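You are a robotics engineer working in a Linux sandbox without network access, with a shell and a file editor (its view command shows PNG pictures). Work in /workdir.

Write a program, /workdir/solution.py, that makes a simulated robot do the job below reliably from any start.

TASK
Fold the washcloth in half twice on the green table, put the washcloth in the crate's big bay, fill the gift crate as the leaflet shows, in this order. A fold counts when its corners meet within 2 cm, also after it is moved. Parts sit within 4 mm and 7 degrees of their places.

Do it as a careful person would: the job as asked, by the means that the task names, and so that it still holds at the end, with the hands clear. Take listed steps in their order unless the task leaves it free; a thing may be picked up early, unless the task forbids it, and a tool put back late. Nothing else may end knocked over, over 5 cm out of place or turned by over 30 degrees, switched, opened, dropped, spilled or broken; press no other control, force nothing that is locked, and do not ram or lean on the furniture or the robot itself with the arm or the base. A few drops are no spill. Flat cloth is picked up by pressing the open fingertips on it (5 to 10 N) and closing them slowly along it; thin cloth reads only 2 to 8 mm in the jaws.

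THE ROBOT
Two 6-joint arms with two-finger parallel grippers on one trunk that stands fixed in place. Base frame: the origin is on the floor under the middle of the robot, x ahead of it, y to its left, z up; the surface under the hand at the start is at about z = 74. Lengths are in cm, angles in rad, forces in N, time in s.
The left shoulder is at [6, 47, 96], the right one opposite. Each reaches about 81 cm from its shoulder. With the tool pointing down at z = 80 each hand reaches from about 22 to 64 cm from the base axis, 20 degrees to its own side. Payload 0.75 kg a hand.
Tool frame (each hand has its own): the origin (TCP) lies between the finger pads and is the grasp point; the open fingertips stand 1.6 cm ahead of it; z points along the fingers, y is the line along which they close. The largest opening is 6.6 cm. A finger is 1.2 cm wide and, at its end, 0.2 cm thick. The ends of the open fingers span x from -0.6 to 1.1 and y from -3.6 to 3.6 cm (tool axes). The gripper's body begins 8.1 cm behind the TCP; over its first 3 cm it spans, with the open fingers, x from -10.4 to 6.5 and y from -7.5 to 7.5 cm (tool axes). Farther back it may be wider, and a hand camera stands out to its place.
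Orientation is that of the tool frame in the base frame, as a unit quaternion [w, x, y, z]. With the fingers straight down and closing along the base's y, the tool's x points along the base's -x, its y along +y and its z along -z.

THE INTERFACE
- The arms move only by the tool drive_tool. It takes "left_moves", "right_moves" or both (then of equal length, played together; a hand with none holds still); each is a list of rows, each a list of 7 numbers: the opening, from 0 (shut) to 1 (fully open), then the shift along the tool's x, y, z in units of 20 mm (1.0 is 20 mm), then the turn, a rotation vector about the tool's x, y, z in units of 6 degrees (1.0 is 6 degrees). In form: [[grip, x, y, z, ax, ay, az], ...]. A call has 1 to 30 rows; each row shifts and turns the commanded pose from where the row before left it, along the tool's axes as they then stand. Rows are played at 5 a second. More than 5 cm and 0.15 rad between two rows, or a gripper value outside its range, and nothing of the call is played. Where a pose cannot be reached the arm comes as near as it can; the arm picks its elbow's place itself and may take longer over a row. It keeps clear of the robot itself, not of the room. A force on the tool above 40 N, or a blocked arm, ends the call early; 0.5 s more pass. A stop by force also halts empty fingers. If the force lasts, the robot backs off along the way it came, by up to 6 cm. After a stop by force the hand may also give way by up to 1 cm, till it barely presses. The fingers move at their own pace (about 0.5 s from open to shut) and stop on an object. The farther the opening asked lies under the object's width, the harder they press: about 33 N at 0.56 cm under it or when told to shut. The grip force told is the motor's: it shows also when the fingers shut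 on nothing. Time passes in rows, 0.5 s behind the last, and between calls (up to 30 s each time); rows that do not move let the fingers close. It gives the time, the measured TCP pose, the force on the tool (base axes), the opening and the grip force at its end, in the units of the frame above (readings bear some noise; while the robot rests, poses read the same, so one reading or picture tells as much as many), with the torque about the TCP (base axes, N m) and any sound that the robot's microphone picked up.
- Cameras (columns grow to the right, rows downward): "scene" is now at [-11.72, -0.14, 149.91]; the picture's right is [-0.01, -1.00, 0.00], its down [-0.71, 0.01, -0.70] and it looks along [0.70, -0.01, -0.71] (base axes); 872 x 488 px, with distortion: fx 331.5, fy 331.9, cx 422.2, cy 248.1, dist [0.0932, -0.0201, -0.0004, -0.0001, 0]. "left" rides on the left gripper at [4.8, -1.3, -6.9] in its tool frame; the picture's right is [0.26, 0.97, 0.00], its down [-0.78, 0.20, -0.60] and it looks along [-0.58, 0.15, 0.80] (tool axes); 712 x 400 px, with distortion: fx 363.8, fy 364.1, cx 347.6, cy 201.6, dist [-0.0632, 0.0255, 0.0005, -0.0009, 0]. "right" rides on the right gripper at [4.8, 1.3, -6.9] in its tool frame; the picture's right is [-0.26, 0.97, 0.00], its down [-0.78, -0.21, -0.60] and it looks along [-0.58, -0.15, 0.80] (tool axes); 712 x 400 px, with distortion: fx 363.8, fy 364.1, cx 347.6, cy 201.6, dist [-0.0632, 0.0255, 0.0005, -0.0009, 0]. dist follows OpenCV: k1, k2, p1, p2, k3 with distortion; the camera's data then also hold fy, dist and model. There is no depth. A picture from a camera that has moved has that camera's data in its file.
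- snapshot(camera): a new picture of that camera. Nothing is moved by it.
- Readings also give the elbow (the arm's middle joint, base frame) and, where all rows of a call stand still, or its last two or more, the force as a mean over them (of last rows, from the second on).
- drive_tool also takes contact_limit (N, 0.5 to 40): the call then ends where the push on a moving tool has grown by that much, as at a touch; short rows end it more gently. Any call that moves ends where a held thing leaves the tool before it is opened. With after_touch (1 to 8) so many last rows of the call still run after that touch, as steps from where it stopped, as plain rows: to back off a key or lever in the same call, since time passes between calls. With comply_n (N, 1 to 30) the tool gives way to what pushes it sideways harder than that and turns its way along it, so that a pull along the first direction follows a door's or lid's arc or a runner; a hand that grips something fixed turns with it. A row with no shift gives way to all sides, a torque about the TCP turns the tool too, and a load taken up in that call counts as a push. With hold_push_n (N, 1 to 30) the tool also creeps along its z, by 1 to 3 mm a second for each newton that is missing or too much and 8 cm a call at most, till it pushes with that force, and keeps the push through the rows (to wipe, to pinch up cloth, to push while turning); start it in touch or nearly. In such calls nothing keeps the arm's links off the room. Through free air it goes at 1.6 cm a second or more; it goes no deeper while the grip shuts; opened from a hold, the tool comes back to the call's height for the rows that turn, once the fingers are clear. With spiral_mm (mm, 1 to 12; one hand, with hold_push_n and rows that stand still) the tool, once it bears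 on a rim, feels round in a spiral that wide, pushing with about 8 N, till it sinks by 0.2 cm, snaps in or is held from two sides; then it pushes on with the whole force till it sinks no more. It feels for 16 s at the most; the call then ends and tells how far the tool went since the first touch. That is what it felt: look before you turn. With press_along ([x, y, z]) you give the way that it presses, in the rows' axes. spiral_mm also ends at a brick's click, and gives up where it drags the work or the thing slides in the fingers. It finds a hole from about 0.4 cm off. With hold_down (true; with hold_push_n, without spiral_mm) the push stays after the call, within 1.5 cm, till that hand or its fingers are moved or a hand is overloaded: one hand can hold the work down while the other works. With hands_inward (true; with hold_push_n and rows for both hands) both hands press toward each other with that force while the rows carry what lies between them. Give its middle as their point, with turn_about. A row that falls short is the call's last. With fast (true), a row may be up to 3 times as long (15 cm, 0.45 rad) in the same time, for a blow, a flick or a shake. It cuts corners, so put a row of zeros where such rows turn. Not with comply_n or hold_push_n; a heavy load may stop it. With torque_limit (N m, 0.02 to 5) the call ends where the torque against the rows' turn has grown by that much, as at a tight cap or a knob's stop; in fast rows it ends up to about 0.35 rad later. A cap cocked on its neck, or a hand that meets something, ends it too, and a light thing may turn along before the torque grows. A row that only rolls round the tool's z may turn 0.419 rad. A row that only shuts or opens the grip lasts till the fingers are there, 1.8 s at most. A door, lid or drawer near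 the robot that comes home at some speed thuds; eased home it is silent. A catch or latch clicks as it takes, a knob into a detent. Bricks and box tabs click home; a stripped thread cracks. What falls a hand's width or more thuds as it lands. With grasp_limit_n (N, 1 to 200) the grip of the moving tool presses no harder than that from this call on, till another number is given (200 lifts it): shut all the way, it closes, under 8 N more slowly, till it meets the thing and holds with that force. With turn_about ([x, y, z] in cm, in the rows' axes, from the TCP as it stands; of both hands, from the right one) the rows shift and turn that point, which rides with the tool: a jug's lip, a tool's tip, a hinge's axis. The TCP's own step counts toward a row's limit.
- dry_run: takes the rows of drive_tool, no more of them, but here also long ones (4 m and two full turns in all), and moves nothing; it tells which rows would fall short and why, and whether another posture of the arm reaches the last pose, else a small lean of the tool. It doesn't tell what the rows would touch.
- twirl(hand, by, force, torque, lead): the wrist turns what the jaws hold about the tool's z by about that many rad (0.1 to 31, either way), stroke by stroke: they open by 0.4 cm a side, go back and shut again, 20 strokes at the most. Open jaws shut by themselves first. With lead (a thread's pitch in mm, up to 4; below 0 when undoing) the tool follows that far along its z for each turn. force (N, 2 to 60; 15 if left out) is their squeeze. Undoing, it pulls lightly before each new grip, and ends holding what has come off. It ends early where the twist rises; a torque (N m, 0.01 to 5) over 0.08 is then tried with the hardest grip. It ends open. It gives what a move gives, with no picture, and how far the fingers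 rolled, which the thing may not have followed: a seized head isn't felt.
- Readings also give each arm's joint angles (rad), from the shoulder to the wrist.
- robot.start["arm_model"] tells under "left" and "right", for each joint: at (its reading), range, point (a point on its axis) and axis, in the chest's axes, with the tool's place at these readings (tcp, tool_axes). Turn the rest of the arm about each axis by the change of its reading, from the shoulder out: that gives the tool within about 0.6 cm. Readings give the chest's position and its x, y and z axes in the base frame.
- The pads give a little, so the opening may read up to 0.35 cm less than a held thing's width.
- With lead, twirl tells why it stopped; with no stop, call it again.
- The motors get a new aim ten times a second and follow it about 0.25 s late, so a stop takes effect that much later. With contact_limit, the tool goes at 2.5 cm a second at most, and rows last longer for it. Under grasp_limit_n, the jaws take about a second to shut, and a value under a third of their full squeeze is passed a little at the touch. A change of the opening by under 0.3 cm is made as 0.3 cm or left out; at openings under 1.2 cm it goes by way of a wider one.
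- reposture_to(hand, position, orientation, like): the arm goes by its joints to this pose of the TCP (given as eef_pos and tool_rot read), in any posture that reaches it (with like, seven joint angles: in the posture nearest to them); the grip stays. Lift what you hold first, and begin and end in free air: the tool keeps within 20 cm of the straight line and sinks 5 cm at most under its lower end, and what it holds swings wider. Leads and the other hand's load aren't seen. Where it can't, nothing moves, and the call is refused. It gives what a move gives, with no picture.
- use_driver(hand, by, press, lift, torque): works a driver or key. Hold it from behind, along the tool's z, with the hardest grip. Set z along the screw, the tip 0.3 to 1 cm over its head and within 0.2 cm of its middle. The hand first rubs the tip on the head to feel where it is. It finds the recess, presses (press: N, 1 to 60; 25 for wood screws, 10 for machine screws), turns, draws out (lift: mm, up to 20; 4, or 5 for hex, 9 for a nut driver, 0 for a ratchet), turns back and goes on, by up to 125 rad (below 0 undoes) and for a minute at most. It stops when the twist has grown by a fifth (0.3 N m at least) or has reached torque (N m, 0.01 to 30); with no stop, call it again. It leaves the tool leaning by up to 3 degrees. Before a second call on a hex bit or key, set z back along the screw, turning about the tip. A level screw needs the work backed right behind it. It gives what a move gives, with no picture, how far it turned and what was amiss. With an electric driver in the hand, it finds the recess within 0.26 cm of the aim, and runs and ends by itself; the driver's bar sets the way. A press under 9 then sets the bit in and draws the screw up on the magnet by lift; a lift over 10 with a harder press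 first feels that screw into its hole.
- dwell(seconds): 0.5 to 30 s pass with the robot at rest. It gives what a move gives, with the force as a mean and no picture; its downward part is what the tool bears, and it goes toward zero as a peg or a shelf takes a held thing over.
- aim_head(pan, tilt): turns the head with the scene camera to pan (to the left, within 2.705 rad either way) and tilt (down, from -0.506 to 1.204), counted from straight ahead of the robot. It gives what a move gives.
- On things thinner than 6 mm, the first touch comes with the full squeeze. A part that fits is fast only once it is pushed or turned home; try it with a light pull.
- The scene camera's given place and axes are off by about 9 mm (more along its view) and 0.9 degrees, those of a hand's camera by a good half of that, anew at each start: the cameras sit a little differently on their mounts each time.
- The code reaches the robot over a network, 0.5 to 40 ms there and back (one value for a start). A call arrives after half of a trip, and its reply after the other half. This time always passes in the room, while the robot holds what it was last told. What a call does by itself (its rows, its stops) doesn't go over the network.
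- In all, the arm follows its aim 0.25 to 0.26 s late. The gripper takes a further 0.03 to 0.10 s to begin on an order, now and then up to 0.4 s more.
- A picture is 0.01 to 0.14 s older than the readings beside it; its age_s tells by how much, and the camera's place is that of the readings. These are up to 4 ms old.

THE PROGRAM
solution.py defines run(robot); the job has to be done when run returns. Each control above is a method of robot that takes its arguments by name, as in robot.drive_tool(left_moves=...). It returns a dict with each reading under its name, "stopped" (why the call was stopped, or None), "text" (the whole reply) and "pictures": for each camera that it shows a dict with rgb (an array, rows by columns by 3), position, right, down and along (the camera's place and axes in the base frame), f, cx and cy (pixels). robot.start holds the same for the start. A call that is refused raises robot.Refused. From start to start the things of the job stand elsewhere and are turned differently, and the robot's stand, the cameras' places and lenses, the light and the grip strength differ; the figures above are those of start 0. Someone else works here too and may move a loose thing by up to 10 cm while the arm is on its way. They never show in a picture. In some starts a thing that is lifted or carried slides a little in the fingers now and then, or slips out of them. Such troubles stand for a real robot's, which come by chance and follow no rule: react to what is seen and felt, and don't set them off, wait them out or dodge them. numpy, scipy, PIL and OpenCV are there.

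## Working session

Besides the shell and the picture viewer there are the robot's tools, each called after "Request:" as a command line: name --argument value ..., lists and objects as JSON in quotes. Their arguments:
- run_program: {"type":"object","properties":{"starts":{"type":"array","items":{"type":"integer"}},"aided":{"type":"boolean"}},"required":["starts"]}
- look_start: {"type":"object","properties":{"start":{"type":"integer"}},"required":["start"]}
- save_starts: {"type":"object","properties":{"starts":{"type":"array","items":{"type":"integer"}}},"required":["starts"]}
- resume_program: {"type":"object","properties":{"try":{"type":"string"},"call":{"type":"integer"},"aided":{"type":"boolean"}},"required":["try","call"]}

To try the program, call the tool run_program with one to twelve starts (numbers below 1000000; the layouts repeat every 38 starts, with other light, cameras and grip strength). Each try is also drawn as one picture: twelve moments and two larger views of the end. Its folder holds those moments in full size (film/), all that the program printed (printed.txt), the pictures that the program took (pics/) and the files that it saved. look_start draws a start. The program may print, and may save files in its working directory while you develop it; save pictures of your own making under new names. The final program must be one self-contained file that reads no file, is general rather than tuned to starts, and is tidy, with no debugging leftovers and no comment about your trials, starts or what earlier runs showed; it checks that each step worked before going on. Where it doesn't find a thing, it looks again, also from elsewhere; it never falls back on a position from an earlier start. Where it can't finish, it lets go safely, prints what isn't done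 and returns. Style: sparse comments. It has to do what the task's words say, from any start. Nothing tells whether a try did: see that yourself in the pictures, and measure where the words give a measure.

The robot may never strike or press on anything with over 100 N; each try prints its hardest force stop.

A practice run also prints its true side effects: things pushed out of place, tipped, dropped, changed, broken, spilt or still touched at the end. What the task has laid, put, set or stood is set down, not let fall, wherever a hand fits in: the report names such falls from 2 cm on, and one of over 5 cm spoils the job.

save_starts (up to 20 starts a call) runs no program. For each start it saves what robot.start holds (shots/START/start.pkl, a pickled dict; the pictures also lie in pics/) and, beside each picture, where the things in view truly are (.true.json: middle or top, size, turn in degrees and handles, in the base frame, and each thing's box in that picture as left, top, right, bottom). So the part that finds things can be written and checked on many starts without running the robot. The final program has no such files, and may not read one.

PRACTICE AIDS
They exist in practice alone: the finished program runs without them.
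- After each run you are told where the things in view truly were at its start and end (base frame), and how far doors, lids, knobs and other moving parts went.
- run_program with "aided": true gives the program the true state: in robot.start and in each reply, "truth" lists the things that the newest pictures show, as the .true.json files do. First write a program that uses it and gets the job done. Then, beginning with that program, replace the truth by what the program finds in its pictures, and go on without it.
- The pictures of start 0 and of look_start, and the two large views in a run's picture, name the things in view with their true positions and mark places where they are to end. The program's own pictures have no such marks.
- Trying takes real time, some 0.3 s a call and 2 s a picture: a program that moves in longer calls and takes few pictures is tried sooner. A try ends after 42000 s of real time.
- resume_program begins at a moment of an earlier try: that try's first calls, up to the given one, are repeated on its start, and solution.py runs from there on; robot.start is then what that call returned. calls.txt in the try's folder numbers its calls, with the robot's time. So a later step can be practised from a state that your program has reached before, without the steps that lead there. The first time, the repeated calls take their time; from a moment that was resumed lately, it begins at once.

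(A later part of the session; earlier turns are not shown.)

```bash
cd /workdir && ls && wc -l src/*.py *.py
```

```text
__pycache__
build.sh
build0.sh
cl.py
dev.py
kin.py
lib0.py
m1.py
m2.py
m3.py
m4.py
m5.py
m_cal.py
m_fr.py
pics
pics.py
res.sh
runs
sheet.py
shots
solution.py
spy.py
src
start0
t1.py
t10.py
t11.py
t12.py
t13.py
t14.py
t15.py
t16.py
t17.py
t18.py
t2.py
t3.py
t4.py
t5.py
t6.py
t7.py
t8.py
t9.py
tmp
truth.py
    68 src/a_base.py
   305 src/b_vision.py
   281 src/c_robot.py
   207 src/d_world.py
   108 src/e_setup.py
    63 cl.py
    17 dev.py
    24 kin.py
    41 lib0.py
    16 m1.py
    41 m2.py
    21 m3.py
    23 m4.py
    13 m5.py
    29 m_cal.py
    28 m_fr.py
    16 pics.py
     9 sheet.py
  1111 solution.py
    56 spy.py
    31 t1.py
    13 t10.py
    11 t11.py
    29 t12.py
    11 t13.py
    13 t14.py
    17 t15.py
    22 t16.py
    24 t17.py
    16 t18.py
    34 t2.py
    22 t3.py
    32 t4.py
    35 t5.py
    14 t6.py
    25 t7.py
    75 t8.py
    16 t9.py
     9 truth.py
  2926 total
```

```bash
cd /workdir && cat spy.py res.sh build.sh | cut -c1-250; cat src/a_base.py src/c_robot.py | cut -c1-200
```

```text
import pickle, time, traceback, os
np.set_printoptions(precision=2, suppress=True, linewidth=220)
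LOG = open('log.txt', 'w'); TIMES = open('times.txt', 'w')
def fmt(w):
    if isinstance(w, (float, np.floating)): return f'{w:.2f}'
    if isinstance(w, np.ndarray): return np.array2string(w, precision=2).replace('\n', '')
    if isinstance(w, (list, tuple)): return '(' + ' '.join(map(fmt, w)) + ')'
    return str(w)
class Spy:
    def __init__(s, robot): s.r, s.start, s.Refused, s.n, s.last, s.truth = robot, robot.start, robot.Refused, 0, robot.start, {}; s.keep(robot.start)
    def keep(s, r):
        t = r.get('truth')
        if t:
            new = {}
            for x in (t['things'] if isinstance(t, dict) else t): new.setdefault(x['name'], []).append(x)
            s.truth.update(new)
    def __getattr__(s, name):
        def f(**k):
            s.n += 1; t0 = time.time()
            try: r = getattr(s.r, name)(**k)
            except s.Refused as e:
                note('REFUSED', name, e); raise
            s.keep(r); TIMES.write(f"{s.n} {name} {r.get('time', 0):.1f} {time.time() - t0:.1f} {time.time() % 1e4:.0f}\n"); TIMES.flush()
            if 'time' in r: s.last = r
            if r.get('stopped'): note('STOPPED', name, r['stopped'])
            return r
        return f
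SPY = [None]
def note(*w):
    LOG.write(f'{SPY[0].n:03d} ' + ' '.join(map(fmt, w)) + '\n'); LOG.flush()
Body.note = lambda self, *w: note(*w)
def checkpoint(job, tag):
    r = job.body.robot; job.body.robot = None
    pickle.dump(job.__dict__, open(f'cp_{tag}.pkl', 'wb')) if False else pickle.dump(dump(job), open(f'cp_{tag}.pkl', 'wb'))
    job.body.robot = r; note('CHECKPOINT', tag, 'call', r.n)
def dump(job):
    import copy
    plain = lambda o: {k: v for k, v in o.__dict__.items() if is_plain(v)}
    return dict(job=plain(job), world=plain(job.world), body=plain(job.body), arms=[plain(a) for a in job.arms])
def is_plain(v):
    if isinstance(v, dict): return all(is_plain(k) and is_plain(x) for k, x in v.items())
    if isinstance(v, (list, tuple, set)): return all(map(is_plain, v))
    return v is None or isinstance(v, (np.ndarray, np.generic, str, int, float, bool))
def restore(job, path, call):
    d = pickle.loads(path)
    job.__dict__.update(d['job']); job.world.__dict__.update(d['world']); job.body.__dict__.update(d['body'])
    for a, x in zip(job.arms, d['arms']):
        a.__dict__.update(x); a.error = job.world.x[PARTS[a.name]]
    job.body.robot.n = call
def guarded(f):
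    def run(robot):
        SPY[0] = Spy(robot)
        try: f(SPY[0])
        except Exception:
            LOG.write(traceback.format_exc()); LOG.flush(); print(traceback.format_exc()[-300:])
    return run
#!/bin/bash
# res.sh RUN tag : embeds a checkpoint in tmp/res.py
python3 - $1 $2 <<'PY'
import sys,glob,base64,re
d=sorted(glob.glob('runs/'+sys.argv[1]+'*'))[0]
n=re.findall(r'CHECKPOINT '+sys.argv[2]+r' call (\d+)',open(d+'/log.txt').read())[-1]
b=base64.b64encode(open(f'{d}/cp_{sys.argv[2]}.pkl','rb').read()).decode()
open('tmp/res.py','w').write(f'''def resumed(robot, cls):
    import base64
    job = cls.__new__(cls); keep = robot.start
    if 'left_joint angles' not in keep: robot.start = robot.dwell(seconds=0.5)
    job.__init__(robot); restore(job, base64.b64decode("{b}"), {n} + robot.n)
    return job
''')
print('resume',d,'call',n)
PY
#!/bin/bash
# build.sh [extra files...]: concatenates src/*.py (and dev mains) into solution.py
python3 - "$@" <<'PY'
import sys,glob,re
parts=[]
for f in sorted(glob.glob('src/[a-z]_*.py'))+sys.argv[1:]:
    t=''.join(l for l in open(f) if not l.startswith('from src.'))
    parts.append(t.strip('\n'))
open('solution.py','w').write('\n\n\n'.join(parts)+'\n')
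PY
python3 -m py_compile solution.py && wc -l solution.py
import numpy as np
import cv2
from scipy.spatial import cKDTree
from scipy.spatial.transform import Rotation

TABLE = 74.0
DOWN = np.diag([-1.0, 1.0, -1.0])
SIDE = {"left": 1.0, "right": -1.0}
X, Y, Z = np.eye(3)


def vec(*v):
    return np.array(v, float)


def unit(v):
    return v / (np.linalg.norm(v, axis=-1, keepdims=True) + 1e-12)


def rexp(v):
    return cv2.Rodrigues(np.asarray(v, float))[0]


def rlog(R):
    return Rotation.from_matrix(R).as_rotvec()


def rx(deg):
    return rexp(X * np.radians(deg))


def ry(deg):
    return rexp(Y * np.radians(deg))


def rz(deg):
    return rexp(Z * np.radians(deg))


def pose(p=(0, 0, 0), R=np.eye(3)):
    T = np.eye(4)
    T[:3, :3], T[:3, 3] = R, p
    return T


def inv(T):
    return pose(-T[:3, :3].T @ T[:3, 3], T[:3, :3].T)


def apply(T, P):
    return np.asarray(P, float) @ T[:3, :3].T + T[:3, 3]


def twist(v):
    return pose(v[:3], rexp(v[3:]))


def untwist(T):
    return np.r_[T[:3, 3], rlog(T[:3, :3])]


def shifted(T, d):
    return pose(T[:3, 3] + d, T[:3, :3])


def blend(A, B, t):
    R = A[:3, :3] @ rexp(t * rlog(A[:3, :3].T @ B[:3, :3]))
    return pose(A[:3, 3] + t * (B[:3, 3] - A[:3, 3]), R)
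from src.b_vision import *


# Arms

LOW = vec(-3.054, -1.815, 0.035, -3.054, -1.833, -3.054)
HIGH = vec(3.054, 1.222, 3.107, 3.054, 2.199, 3.054)
EASY_LOW = vec(-1.7, -1.3, 0.5, -1.7, 0.3, -2.93)
EASY_HIGH = vec(1.7, 1.15, 2.8, 1.7, 2.12, 2.93)
UPPER, FORE, HAND = vec(5.955, 0, 30), 30.0, 19.97
OPEN = 6.6
FINGER_LINES = (((0.877, 0.244, 1.45), (1.62, 1.802, -2.2)), ((0.3, -0.016, 1.516), (-0.3, -0.013, 1.494)),
                ((-0.139, -0.005, 1.45), (-1.956, 0.496, -3.6)))
FINGER_HULLS = (
    [(0.85, -0.02, 1.55), (0.85, 0.25, 1.55), (-0.2, -0.02, 1.55), (-0.2, 0.25, 1.55), (1.7, 1.95, -2.5),
     (1.9, 0.45, -3.6), (1.9, 2.3, -3.6), (-2.6, 0.6, -5.4), (-2.6, 2.3, -5.4)],
    [(x, y, z) for y in (0.45, 2.55) for x, z in ((1.9, -3.6), (2.6, -4.35), (2.9, -5.2), (2.7, -6.2), (-2.6, -6.2))])


def lattice(x0, x1, y0, y1, z0, z1, step=1.4):
    """Points on a box's surface."""
    axes = [np.linspace(a, b, int(np.ceil((b - a) / step)) + 1) for a, b in ((x0, x1), (y0, y1), (z0, z1))]
    P = np.stack(np.meshgrid(*axes), -1).reshape(-1, 3)
    return P[((P == P.min(0)) | (P == P.max(0))).any(1)]


FINGER = np.array([(x, y, z) for z in np.linspace(1.6, -8, 17)
                   for x in np.linspace(np.interp(-z, (-1.6, 3.6, 5), (-0.6, -2.1, -2.8)),
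                                        np.interp(-z, (-1.6, 3.6, 5), (0.9, 1.9, 2.9)), 4)
                   for y in (np.interp(-z, (0, 3.6), (0, 0.4)), np.interp(-z, (-1.6, 3.6), (0.27, 2.5)))])
PALM = np.vstack([lattice(-3.6, 3.6, -7.5, 7.5, -11.1, -8.1), lattice(3.3, 6.5, -3, 3, -9, -5.8),
                  lattice(-10.4, -3.6, -2.6, 2.6, -15, -8.3)])


class Trouble(Exception):
    pass


def shoulder(name):
    return vec(6, 47 * SIDE[name], 96)


def links(name, q):
    s = -SIDE[name]
    T = pose(shoulder(name), rexp(Z * s * q[0]))
    out = [T]
    for p, turn in ((0 * Z, Y * q[1]), (UPPER, Y * q[2]), (FORE * Z, Z * s * q[3]), (0 * Z, Y * q[4]),
                    (HAND * Z, Z * s * q[5])):
        T = T @ pose(p, rexp(turn))
        out.append(T)
    return out


def forward(name, q):
    return links(name, q)[-1]


def inverse(name, T):
    s = -SIDE[name]
    w = T[:3, 3] - HAND * T[:3, 2] - shoulder(name)
    upper, bend = np.linalg.norm(UPPER), np.arctan2(UPPER[0], UPPER[2])
    c = (w @ w - upper ** 2 - FORE ** 2) / (2 * upper * FORE)
    elbow = np.arccos(np.clip(c, -1, 1))
    lean = np.arctan2(np.hypot(w[0], w[1]), w[2]) - np.arctan2(FORE * np.sin(elbow), upper + FORE * np.cos(elbow))
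    pan = np.arctan2(w[1], w[0])
    W = (rexp(Z * pan) @ rexp(Y * (lean + elbow))).T @ T[:3, :3]
    return vec(s * pan, lean - bend, elbow + bend, s * np.arctan2(W[1, 2], W[0, 2]),
               np.arccos(np.clip(W[2, 2], -1, 1)), s * np.arctan2(W[2, 1], -W[2, 0]))


def slopes(f, n, h=1e-4):
    """Twist of the pose f(x), in its own frame, for each part of x near 0."""
    back = inv(f(np.zeros(n)))
    return np.array([untwist(back @ f(h * e)) for e in np.eye(n)]).T / h


class Arm:
    """An arm whose poses are true ones: the readings' errors, once estimated, are taken out."""

    def __init__(self, name):
        self.name, self.side = name, SIDE[name]
        self.error = np.zeros(18)
        along, right = unit(vec(-0.577, 0.153 * self.side, 0.802)), unit(vec(0.256 * self.side, 0.967, 0))
        down = unit(np.cross(along, right))
        self.mount = pose((4.76, -1.26 * self.side, -7.0), np.c_[np.cross(down, along), down, along])
        self.way, self.trim = np.zeros(6), np.zeros(6)
        self.opening = OPEN
        self.travel, self.load = np.zeros(6), np.zeros((0, 3))
        self.q = self.aim = self.command = self.width = self.force = None
        self.lost = True

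    def read(self, reply):
        q = np.delete(np.array(reply[self.name + "_joint angles"], float), 2)
        T = forward(self.name, q)
        J = T[:3, :3] @ slopes(lambda d: forward(self.name, q + d), 6)[:3]
        self.q = q + J.T @ np.linalg.solve(J @ J.T + 100 * np.eye(3), reply[self.name + "_eef_pos"] - T[:3, 3])
        self.width = reply[self.name + "_grip_width"]
        self.force = np.array(reply[self.name + "_wrist_force"], float)

    def base(self, error):
        return pose(shoulder(self.name)) @ twist(error[:6]) @ pose(-shoulder(self.name))

    def tool(self, q=None, error=None):
        error = self.error if error is None else error
        return self.base(error) @ forward(self.name, (self.q if q is None else q) + error[6:12] + error[12:])

    def camera(self):
        return self.tool() @ self.mount

    def target(self):
        return self.tool(self.aim)

    def joints(self, T):
        return inverse(self.name, inv(self.base(self.error)) @ T) - self.error[6:12] - self.error[12:]

    def reaches(self, T, spare=0.0):
        q = self.joints(T)
        return bool((q > EASY_LOW + spare).all() and (q < EASY_HIGH - spare).all())

    def order(self, q):
        """The pose to command so that the joints, with their sag and friction, come to q."""
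        reach = np.linalg.norm((links(self.name, q)[3][:3, 3] - shoulder(self.name))[:2])
        sag = vec(0, -0.45 * reach, -5.5, 0, -3, 0)
        friction = vec(1.6, 0.8 + 0.23 * reach, 5.3, 2.6, 3.5, 2.0)
        self.way = np.where(np.abs(q - self.aim) > 7e-4, np.sign(q - self.aim), self.way)
        self.travel += np.abs(q - self.aim)
        self.aim = q
        return forward(self.name, np.clip(q + (sag + friction * self.way) / 1000 + self.trim, LOW + 0.02, HIGH - 0.02))

    def line(self, *poses, start=None, step=3.0, turn=0.1):
        """Joint angles, a row apart, along straight lines through the poses."""
        start = self.aim if start is None else start
        path, A = [], self.tool(start)
        for B in poses:
            d = untwist(inv(A) @ B)
            n = int(max(np.linalg.norm(d[:3]) / step, np.linalg.norm(d[3:]) / turn)) + 1
            path += [self.joints(blend(A, B, (i + 1) / n)) for i in range(n)]
            A = B
        steps = np.abs(np.diff([start, *path], axis=0))
        if steps.max() > 0.6 or np.min(path, 0)[2] < 0.25 or (np.abs(np.array(path)[:, [3, 5]]) > 3.03).any():
            raise Trouble(f"the {self.name} arm cannot follow a path")
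        return path

    def swing(self, goal, start=None, step=3.0, turn=0.1):
        """Joint angles, a row apart, as the joints turn evenly to those of goal."""
        start = self.aim if start is None else start
        T = [self.tool(start + (goal - start) * t) for t in np.linspace(0, 1, 7)]
        d = np.array([untwist(inv(a) @ b) for a, b in zip(T, T[1:])])
        n = int(6 * max(np.linalg.norm(d[:, :3], axis=1).max() / step, np.linalg.norm(d[:, 3:], axis=1).max() / turn))
        return [start + (goal - start) * t for t in np.linspace(0, 1, n + 2)[1:]]

    def finger_points(self, points, width=None):
        half = Y * (self.width if width is None else width) / 2
        return [(np.array(points, float) + half) * (1, s, 1) for s in (-1, 1)]

    def hull(self, q, width=None):
        """Points of the hand and forearm, each with a radius, in the base frame."""
        frames = [self.base(self.error) @ T for T in links(self.name, q + self.error[6:12] + self.error[12:])]
        P = apply(frames[5], np.vstack([*self.finger_points(FINGER, self.opening if width is None else width), PALM,
                                        self.load]))
        wrist = frames[3][:3, 3]
        spine = np.vstack([np.linspace(apply(frames[5], -13 * Z), wrist, 3), np.linspace(wrist, frames[2][:3, 3], 9)])
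        return np.vstack([P, spine]), np.r_[np.zeros(len(P)), np.full(len(spine), 4.5)]

    def mask_fingers(self, view):
        mask = np.zeros((view.h, view.w), np.uint8)
        for hull in FINGER_HULLS:
            for P in self.finger_points(hull):
                C = apply(inv(self.mount), P)
                C[:, 2] = np.maximum(C[:, 2], 0.3)
                C = (C[:, None] + np.linspace(0, 1, 9)[:, None, None, None] * (C[None] - C[:, None])).reshape(-1, 3)
                uv = view.project(C[np.hypot(C[:, 0], C[:, 1]) < 1.7 * C[:, 2]])
                if len(uv) > 2:
                    cv2.fillConvexPoly(mask, cv2.convexHull(uv.round().astype(np.int32)), 1)
        view.free = cv2.dilate(mask, np.ones((7, 7), np.uint8)) == 0

    def fit_mount(self, view):
        """Finds how the camera sits on the hand from the outline of the open fingers."""
        view.free[:] = True
        P, D, step = [], [], []
        for (a, b), n, sign in zip(np.array(FINGER_LINES), (30, 8, 30), (-1, 1, 1)):
            for s, p in zip((-1, 1), self.finger_points(a + np.linspace(0.03, 1, n)[:, None] * (b - a))):
                P.append(p)
                D.append(np.tile(unit(b - a) * (1, s, 1), (n, 1)))
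                step.append(np.full((n, 3), 60.0 * s * sign))
        edges = np.vstack(P), np.vstack(D), np.vstack(step)
        J = slopes(lambda d: inv(self.mount @ twist(d)), 6)
        cov = J @ np.diag(vec(0.4, 0.4, 0.65, 0.006, 0.006, 0.006) ** 2) @ J.T
        nominal = inv(self.mount)
        fits = [fit_edges(view, M, edges, cov) for M in search_edges(view, nominal, edges, cov)]
        M, _, share = max(fits, key=lambda fit: fit[2])
        if share > 0.7:
            self.mount = inv(fit_edges(view, M, edges, cov, (2, 1.5, 1), nominal)[0])
        return share > 0.7


class Body:
    """Both arms and the cameras."""

    def __init__(self, robot):
        self.robot = robot
        self.left, self.right = self.arms = Arm("left"), Arm("right")
        self.tones = {}
        for arm in self.arms:
            arm.read(robot.start)
            arm.aim, arm.command = arm.q, forward(arm.name, arm.q)

    def note(self, *words):
        pass

    def call(self, control, **arguments):
        reply = getattr(self.robot, control)(**arguments)
        for arm in self.arms:
            arm.read(reply)
        return reply

    def look(self, arm=None):
        name = arm.name if arm else "scene"
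        view = View(self.robot.snapshot(camera=name)["pictures"][name])
        if arm:
            arm.mask_fingers(view)
        tone, share = view.table_tone()
        if share > self.tones.get(name, (0, -1))[1]:
            self.tones[name] = tone, share
        view.arm = arm
        view.sort_colours(self.tones[name][0])
        return view

    def anchor(self, arm):
        """Rows are relative; a move by the joints tells again where the commanded pose lies."""
        arm.aim, arm.trim = arm.q, np.zeros(6)
        T = arm.order(arm.q)
        x, y, z, w = Rotation.from_matrix(T[:3, :3]).as_quat().tolist()
        try:
            self.call("reposture_to", hand=arm.name, position=T[:3, 3].tolist(), orientation=[w, x, y, z])
        except self.robot.Refused:
            return
        arm.command, arm.lost = T, False

    def play(self, paths, openings=None, **options):
        """Plays joint paths of one or both arms together. Gives why it stopped early, or None."""
        count = max(map(len, paths.values()))
        for first in range(0, count, 30):
            moves = {}
            for arm, path in paths.items():
                rows = moves[arm.name + "_moves"] = []
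                for i in range(first, min(first + 30, count)):
                    if openings and arm in openings:
                        arm.opening = openings[arm][min(i, len(openings[arm]) - 1)]
                    T = arm.order(path[min(i, len(path) - 1)])
                    d = untwist(inv(arm.command) @ T)
                    d /= max(1, np.linalg.norm(d[:3]) / 4.9, np.linalg.norm(d[3:]) / 0.148)
                    arm.command = arm.command @ twist(d)
                    rows.append(np.r_[np.clip(arm.opening / OPEN, 0, 1), d[:3] / 2, d[3:] / np.radians(6)].tolist())
            stopped = self.call("drive_tool", **moves, **options)["stopped"]
            for arm in paths:
                if stopped or np.abs(arm.q - arm.aim).max() > 0.15:
                    arm.aim, arm.command, arm.lost = arm.q, forward(arm.name, arm.q), True
                    stopped = stopped or "fell short"
            if stopped:
                return stopped
        return None

    def go(self, arm, *poses, step=3.0, turn=0.1):
        return self.play({arm: arm.line(*poses, step=step, turn=turn)})

    def settle(self, goals, within=0.1, tries=4):
        """In free air, trims the commands until the tools rest at their goals."""
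        for _ in range(tries):
            paths = {}
            for arm, T in goals.items():
                miss = untwist(inv(arm.tool()) @ T)
                if np.linalg.norm(miss[:3]) + 8 * np.linalg.norm(miss[3:]) > within:
                    arm.trim = np.clip(arm.trim + np.clip(arm.aim - arm.q, -0.02, 0.02), -0.04, 0.04)
                    arm.aim = arm.q
                    paths[arm] = arm.line(T)
            if not paths or self.play(paths):
                return

    def grip(self, arm, opening, rows=2, **options):
        return self.play({arm: [arm.aim] * rows}, {arm: [opening]}, **options)
```

```bash
cd /workdir && cat src/b_vision.py | cut -c1-200
```

```text
from src.a_base import *


# Pictures and edge fitting

PAINT = {
    "table": ((112, 156, 135),) * 2,
    "wood": ((208, 180, 135), (128, 96, 58)),
    "rack": ((165, 132, 95), (100, 76, 50)),
    "purple": ((118, 76, 116), (68, 38, 64)),
    "card": ((225, 222, 212), (165, 160, 150)),
    "brass": ((190, 150, 45), (105, 80, 22)),
    "cloth": ((222, 196, 62), (170, 145, 40)),
    "orange": ((235, 140, 55), (170, 90, 25)),
    "blue": ((75, 120, 200), (35, 70, 140)),
    "pink": ((232, 150, 190), (165, 95, 125)),
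    "green": ((80, 165, 95), (42, 105, 55)),
    "white": ((232, 236, 238), (165, 170, 168)),
    "black": ((62, 66, 72), (28, 31, 33)),
    "finger": ((30, 32, 32),) * 2,
}


# Log red/green, log blue/green, and the range of log brightness, all against the table's colour
TONES = (("table", 0, 0, -0.9, 0.4), ("cloth", 0.41, -0.87, -1.2, 0.5), ("cloth", 0.36, -0.6, -0.8, 0.5),
         ("wood", 0.46, -0.23, -1.0, 0.5), ("orange", 0.78, -0.75, -0.9, 0.3), ("orange", 0.66, -0.34, 0, 0.4),
         ("blue", -0.3, 0.57, -0.9, 0.1), ("pink", 0.65, 0.28, -0.35, 0.6), ("purple", 0.62, 0.33, -1.6, -0.45),
         ("green", -0.31, -0.35, -1.0, 0.1), ("white", 0.24, 0.1, -0.05, 0.9), ("black", 0.2, 0.15, -2.5, -0.6))


def tones(img):
    log = np.log(img + 2)
    return np.stack([log[..., 0] - log[..., 1], log[..., 2] - log[..., 1], log.mean(-1)], -1)


class View:
    """One picture with its lens; points are in the camera's own frame."""

    def __init__(self, picture):
        self.rgb = np.ascontiguousarray(picture["rgb"][..., :3])
        self.h, self.w = self.rgb.shape[:2]
        self.f = vec(picture["f"], picture.get("fy", picture["f"]))
        self.c = vec(picture["cx"], picture["cy"]) - 0.5
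        self.dist = np.array(picture.get("dist", np.zeros(5)), float)
        U, _, V = np.linalg.svd(np.array([picture["right"], picture["down"], picture["along"]], float).T)
        self.told = pose(picture["position"], U @ V)
        self.img = self.rgb.astype(np.float32)
        self.free = np.ones((self.h, self.w), bool)
        self.label = self.arm = None

    def table_tone(self):
        """The table's colour, from the part of it within reach, and how much of that shows."""
        P = np.stack(np.meshgrid(np.arange(28, 85.0), np.arange(-55, 45.0), [TABLE]), -1).reshape(-1, 3)
        C = apply(inv(self.told), P)
        uv = self.project(C)
        tone = tones(self.sample(uv[self.sees(uv) & (C[:, 2] > 2)], cv2.blur(self.img, (3, 3))))
        middle = vec(-0.3, -0.14, 4.8)
        for width in (0.17, 0.1, 0.06):
            m = (np.abs(tone - middle) < (width, width, 0.7)).all(1)
            middle = np.median(tone[m], 0) if m.any() else middle
        return middle, m.sum()

    def sort_colours(self, table):
        tone = tones(cv2.GaussianBlur(self.img, (0, 0), 0.8)) - table.astype(np.float32)
        gap = np.array([np.hypot(np.hypot(tone[..., 0] - a, tone[..., 1] - b),
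                                 0.5 * (tone[..., 2] - np.clip(tone[..., 2], low, high)))
                        for _, a, b, low, high in TONES])
        self.label = np.where((gap.min(0) < 0.25) & self.free, gap.argmin(0), -1)

    def shows(self, camera, P, *paints):
        """For points in the base frame: 1 where the picture has one of the paints."""
        C = apply(inv(camera), P)
        uv = self.project(C)
        return self.sample(uv, self.mask(*paints).astype(np.float32)) * (self.sees(uv, 0) & (C[..., 2] > 1))

    def mask(self, *paints):
        return np.isin(self.label, [i for i, tone in enumerate(TONES) if tone[0] in paints])

    def project(self, P):
        P = np.asarray(P, float)
        n = P[..., :2] / np.maximum(P[..., 2:], 1e-3)
        r2 = np.minimum((n * n).sum(-1), 3.0)
        k1, k2, p1, p2, k3 = self.dist
        x, y = np.clip(n[..., 0], -2, 2), np.clip(n[..., 1], -2, 2)
        skew = np.stack([2 * p1 * x * y + p2 * (r2 + 2 * x * x), p1 * (r2 + 2 * y * y) + 2 * p2 * x * y], -1)
        return (n * (1 + r2 * (k1 + r2 * (k2 + r2 * k3)))[..., None] + skew) * self.f + self.c

    def rays(self, uv):
        uv = np.asarray(uv, float)
        d = np.concatenate([(uv - self.c) / self.f, np.ones(uv.shape[:-1] + (1,))], -1)
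        for _ in range(8):
            d[..., :2] += 0.9 * (uv - self.project(d)) / self.f
        return unit(d)

    def sees(self, uv, margin=3):
        u, v = uv[..., 0], uv[..., 1]
        inside = (u > margin) & (v > margin) & (u < self.w - 1 - margin) & (v < self.h - 1 - margin)
        return inside & self.free[np.clip(v, 0, self.h - 1).astype(int), np.clip(u, 0, self.w - 1).astype(int)]

    def sample(self, uv, img=None):
        img = self.img if img is None else img
        flat = np.asarray(uv, np.float32).reshape(-1, 2)
        n = len(flat)
        grid = np.zeros((-(-max(n, 1) // 512) * 512, 2), np.float32)
        grid[:n] = flat
        out = cv2.remap(img, grid.reshape(-1, 512, 2), None, cv2.INTER_LINEAR, borderMode=cv2.BORDER_REPLICATE)
        return out.reshape((-1,) + img.shape[2:])[:n].reshape(uv.shape[:-1] + img.shape[2:])


class Shape:
    """Boxes (x0, x1, y0, y1, z0, z1, paint) and upright cylinders (radius, z0, z1, paint)."""

    def __init__(self, boxes=(), tubes=(), step=0.5):
        self.boxes, self.tubes = list(boxes), list(tubes)
        P, D = [np.zeros((0, 3))], [np.zeros((0, 3))]
        for box in self.boxes:
            span = np.reshape(box[:6], (3, 2)).astype(float)
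            for a in range(3):
                length = span[a, 1] - span[a, 0]
                n = max(1, int(round(length / step)))
                for u in span[(a + 1) % 3]:
                    for v in span[(a + 2) % 3]:
                        p = np.zeros((n, 3))
                        p[:, a] = span[a, 0] + (np.arange(n) + 0.5) * length / n
                        p[:, (a + 1) % 3], p[:, (a + 2) % 3] = u, v
                        P.append(p)
                        D.append(np.tile(np.eye(3)[a], (n, 1)))
        for r, z0, z1, _ in self.tubes:
            a = np.linspace(0, 2 * np.pi, int(2 * np.pi * r / step) + 1)[1:]
            for z in (z0, z1):
                P.append(np.c_[r * np.cos(a), r * np.sin(a), np.full(len(a), z)])
                D.append(np.c_[-np.sin(a), np.cos(a), 0 * a])
        self.P, self.D, self.step = np.vstack(P), np.vstack(D), step
        self.middle = (self.P.min(0) + self.P.max(0)) / 2
        self.radius = np.linalg.norm(self.P - self.middle, axis=1).max()

    def edges(self, eye):
        P, D = [self.P], [self.D]
        for r, z0, z1, _ in self.tubes:
            d = np.hypot(eye[0], eye[1])
            z = np.arange(z0 + self.step / 2, z1, self.step)
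            for s in (-1, 1) if d > r else ():
                a = np.arctan2(eye[1], eye[0]) + s * np.arccos(r / d)
                P.append(np.c_[np.full(len(z), r * np.cos(a)), np.full(len(z), r * np.sin(a)), z])
                D.append(np.tile(Z, (len(z), 1)))
        return np.vstack(P), np.vstack(D)

    def distance(self, P):
        """Signed distance from each point to the nearest solid."""
        gaps = [np.abs(P - np.reshape(b[:6], (3, 2)).mean(1)) - np.ptp(np.reshape(b[:6], (3, 2)), axis=1) / 2
                for b in self.boxes]
        gaps += [np.c_[np.hypot(P[:, 0], P[:, 1]) - r, np.abs(P[:, 2] - (z0 + z1) / 2) - (z1 - z0) / 2]
                 for r, z0, z1, _ in self.tubes]
        return np.min([np.linalg.norm(np.maximum(g, 0), axis=1) + np.minimum(g.max(1), 0) for g in gaps], 0)

    def hits(self, o, d):
        """Yields depth, face axis and paint of each solid along the rays."""
        d = np.where(np.abs(d) < 1e-9, 1e-9, d)
        for box in self.boxes:
            a, b = (np.array(box[0:6:2]) - o) / d, (np.array(box[1:6:2]) - o) / d
            near = np.minimum(a, b)
            t = near.max(1)
            yield np.where((t < np.maximum(a, b).min(1)) & (t > 0), t, np.inf), near.argmax(1), box[6]
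        for r, z0, z1, paint in self.tubes:
            A, B = (d[:, :2] ** 2).sum(1), d[:, :2] @ o[:2]
            disc = B * B - A * (o[:2] @ o[:2] - r * r)
            root = np.sqrt(np.maximum(disc, 0))
            a, b = (z0 - o[2]) / d[:, 2], (z1 - o[2]) / d[:, 2]
            side, cap = (-B - root) / A, np.minimum(a, b)
            t = np.maximum(side, cap)
            hit = (disc > 0) & (t > 0) & (t < np.minimum((root - B) / A, np.maximum(a, b)))
            yield np.where(hit, t, np.inf), np.where(cap > side, 2, 0), paint


def cast(camera, rays, scene):
    """Depth, expected colour and index of the thing that each ray meets first."""
    down = (rays @ camera[:3, :3].T)[:, 2]
    depth = np.where(down < -1e-3, (TABLE - camera[2, 3]) / np.minimum(down, -1e-3), 1e3) + 0.02
    colour = np.tile(vec(*PAINT["table"][0]), (len(rays), 1))
    index = np.full(len(rays), -1)
    for k, (shape, T) in enumerate(scene):
        M = inv(T) @ camera
        for t, axis, paint in shape.hits(M[:3, 3], rays @ M[:3, :3].T):
            m = t < depth
            depth[m], index[m] = t[m], k
            colour[m] = np.array(PAINT[paint])[(axis[m] != 2).astype(int)]
    return depth, colour, index


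def image_normals(view, P, D):
    uv = view.project(P)
    t = unit(view.project(P + 0.01 * D) - uv)
    return uv, np.stack([-t[:, 1], t[:, 0]], -1)


def visible_edges(view, camera, shape, T, others=(), margin=3):
    """Edge points of a shape that should show, with the colour step across each."""
    M = inv(camera) @ T
    P, D = shape.edges(inv(M)[:3, 3])
    C = apply(M, P)
    uv, n = image_normals(view, C, D @ M[:3, :3].T)
    m = (C[:, 2] > 2) & (view.sees(uv, margin) | (margin < 0)) & (apply(T, P)[:, 2] > TABLE + 0.7)
    P, D, C, uv, n = P[m], D[m], C[m], uv[m], n[m]
    scene = [(shape, T), *others]
    (d0, c0, i0), (d1, c1, i1) = (cast(camera, view.rays(uv + s * 0.4 * n), scene) for s in (-1, 1))
    far = np.linalg.norm(C, axis=1)
    slack = 0.25 + 0.015 * far
    own = ((i0 == 0) & (np.abs(d0 - far) < slack)) | ((i1 == 0) & (np.abs(d1 - far) < slack))
    m = own & (np.minimum(d0, d1) > far - slack) & (np.linalg.norm(c1 - c0, axis=1) > 25)
    return P[m], D[m], (c1 - c0)[m]


def find_steps(view, uv, n, step, reach):
    """Offset along each normal to the expected colour step, and how clear it is."""
    s = np.arange(-reach - 2, reach + 2.01, 0.5)
    line = uv[:, None] + s[:, None] * n[:, None]
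    t = np.stack([n[:, 1], -n[:, 0]], -1)[:, None]
    profile = sum(view.sample(line + k * t) for k in (-2, -1, 0, 1, 2)) / 5
    slope = profile[:, 3:] + profile[:, 2:-1] - profile[:, 1:-2] - profile[:, :-3]
    s = (s[1:-2] + s[2:-1]) / 2
    size = np.linalg.norm(step, axis=1)
    along = np.einsum("ijk,ik->ij", slope, step / size[:, None])
    g = (along - 0.5 * np.sqrt(np.maximum((slope ** 2).sum(-1) - along ** 2, 0))) / size[:, None]
    peak = (g[:, 1:-1] >= g[:, :-2]) & (g[:, 1:-1] > g[:, 2:])
    merit = np.where(peak, np.minimum(g[:, 1:-1], 0.6) * np.exp(-0.7 * (s[1:-1] / reach) ** 2), -1)
    i, k = np.arange(len(uv)), merit.argmax(1) + 1
    a, b, c = along[i, k - 1], along[i, k], along[i, k + 1]
    offset = s[k] + 0.5 * np.clip(0.5 * (a - c) / np.minimum(a - 2 * b + c, -1e-6), -1, 1)
    good = (merit.max(1) > 0) & view.sees(uv + offset[:, None] * n)
    return offset, np.where(good, np.clip((g[i, k] - 0.06) / 0.25, 0, 1), 0)


def edge_terms(view, M, edges, reach):
    """Pixel offsets of the edges, their weights, and their slopes against a twist of the shape."""
    P, D, step = edges
    R = M[:3, :3]
    C = apply(M, P)
    uv, n = image_normals(view, C, D @ R.T)
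    offset, clear = find_steps(view, uv, n, step, reach)
    G = np.stack([((view.project(C + 0.01 * R[:, a]) - uv) * n).sum(1) * 100 for a in range(3)], -1)
    return offset, clear, np.c_[G, np.cross(P, G)]


def fit_edges(view, M, edges, cov, reaches=(8, 5, 3, 2, 2), expected=None):
    """Refines a shape's pose M in the camera; cov is the doubt about the expected pose, in the shape's frame.
    Gives the pose, the information that the picture holds on it and the share of edges found."""
    start, prior = M if expected is None else expected, np.linalg.inv(cov)
    info, share = np.zeros((6, 6)), 0.0
    if len(edges[0]) < 6:
        return M, info, share
    for reach in reaches:
        offset, clear, J = edge_terms(view, M, edges, reach)
        x0, x = untwist(inv(start) @ M), np.zeros(6)
        for scale in (reach / 2, reach / 4, reach / 4):
            w = clear / (1 + ((offset - J @ x) / scale) ** 2) ** 2 / (0.35 * reach) ** 2
            info = (J * w[:, None]).T @ J
            x = np.linalg.solve(info + prior, J.T @ (w * offset) - prior @ x0)
        M = M @ twist(x)
        share = np.mean((clear > 0.15) & (np.abs(offset - J @ x) < 1.0))
    return M, info, share


def search_edges(view, M, edges, cov, count=6):
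    """Poses within cov at which the picture shows most of the expected colour steps."""
    rng = np.random.default_rng(0)
    pick = rng.permutation(len(edges[0]))[:160]
    P, D, step = (e[pick] for e in edges)
    _, n = image_normals(view, apply(M, P), D @ M[:3, :3].T)
    step = unit(step).astype(np.float32)
    root = np.linalg.cholesky(cov)
    spread = np.median(np.std([view.project(apply(M @ twist(root @ z), P)) for z in rng.normal(size=(20, 6))], 0))
    zs = rng.normal(size=(2500, 6)) * 1.2
    for blur, width in ((spread / 5, 0.3), (spread / 9, 0.15), (spread / 16, 0.07), (spread / 25, 0)):
        blur = max(blur, 1.0)
        soft = cv2.GaussianBlur(view.img, (0, 0), blur * 0.7)
        x = zs @ root.T
        C = np.einsum("kij,nj->kni", Rotation.from_rotvec(x[:, 3:]).as_matrix(), P) + x[:, None, :3]
        uv = view.project(apply(M, C))
        g = view.sample(uv + blur * n, soft) - view.sample(uv - blur * n, soft)
        along = (g * step).sum(-1)
        match = np.clip(along - 0.5 * np.sqrt(np.maximum((g * g).sum(-1) - along ** 2, 0)), -15, 40) / 40
        score = (match * view.sees(uv)).mean(1) - 0.002 * (zs * zs).sum(1)
        zs = zs[np.argsort(-score)]
        if width:
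            zs = np.vstack([zs[:40], np.repeat(zs[:40], 25, 0) + width * rng.normal(size=(1000, 6))])
    keep = [zs[0]]
    for z in zs[1:200]:
        if len(keep) < count and min(np.linalg.norm(z - k) for k in keep) > 0.8:
            keep.append(z)
    return [M @ twist(root @ z) for z in keep]


def match_shape(view, shape, T, expected, cov, others=()):
    """Fits a shape that stands at T and is expected, with doubt cov, at a pose in the camera."""
    def edges(M):
        return visible_edges(view, T @ inv(M), shape, T, others)

    first = edges(expected)
    if len(first[0]) < 12:
        return expected, np.zeros((6, 6)), 0.0
    best = fit_edges(view, expected, first, cov)
    if best[2] < 0.8:
        for M in search_edges(view, expected, first, cov):
            best = max(best, fit_edges(view, M, edges(M), cov, expected=expected), key=lambda fit: fit[2])
    return fit_edges(view, best[0], edges(best[0]), cov, (3, 2, 2), expected)
```

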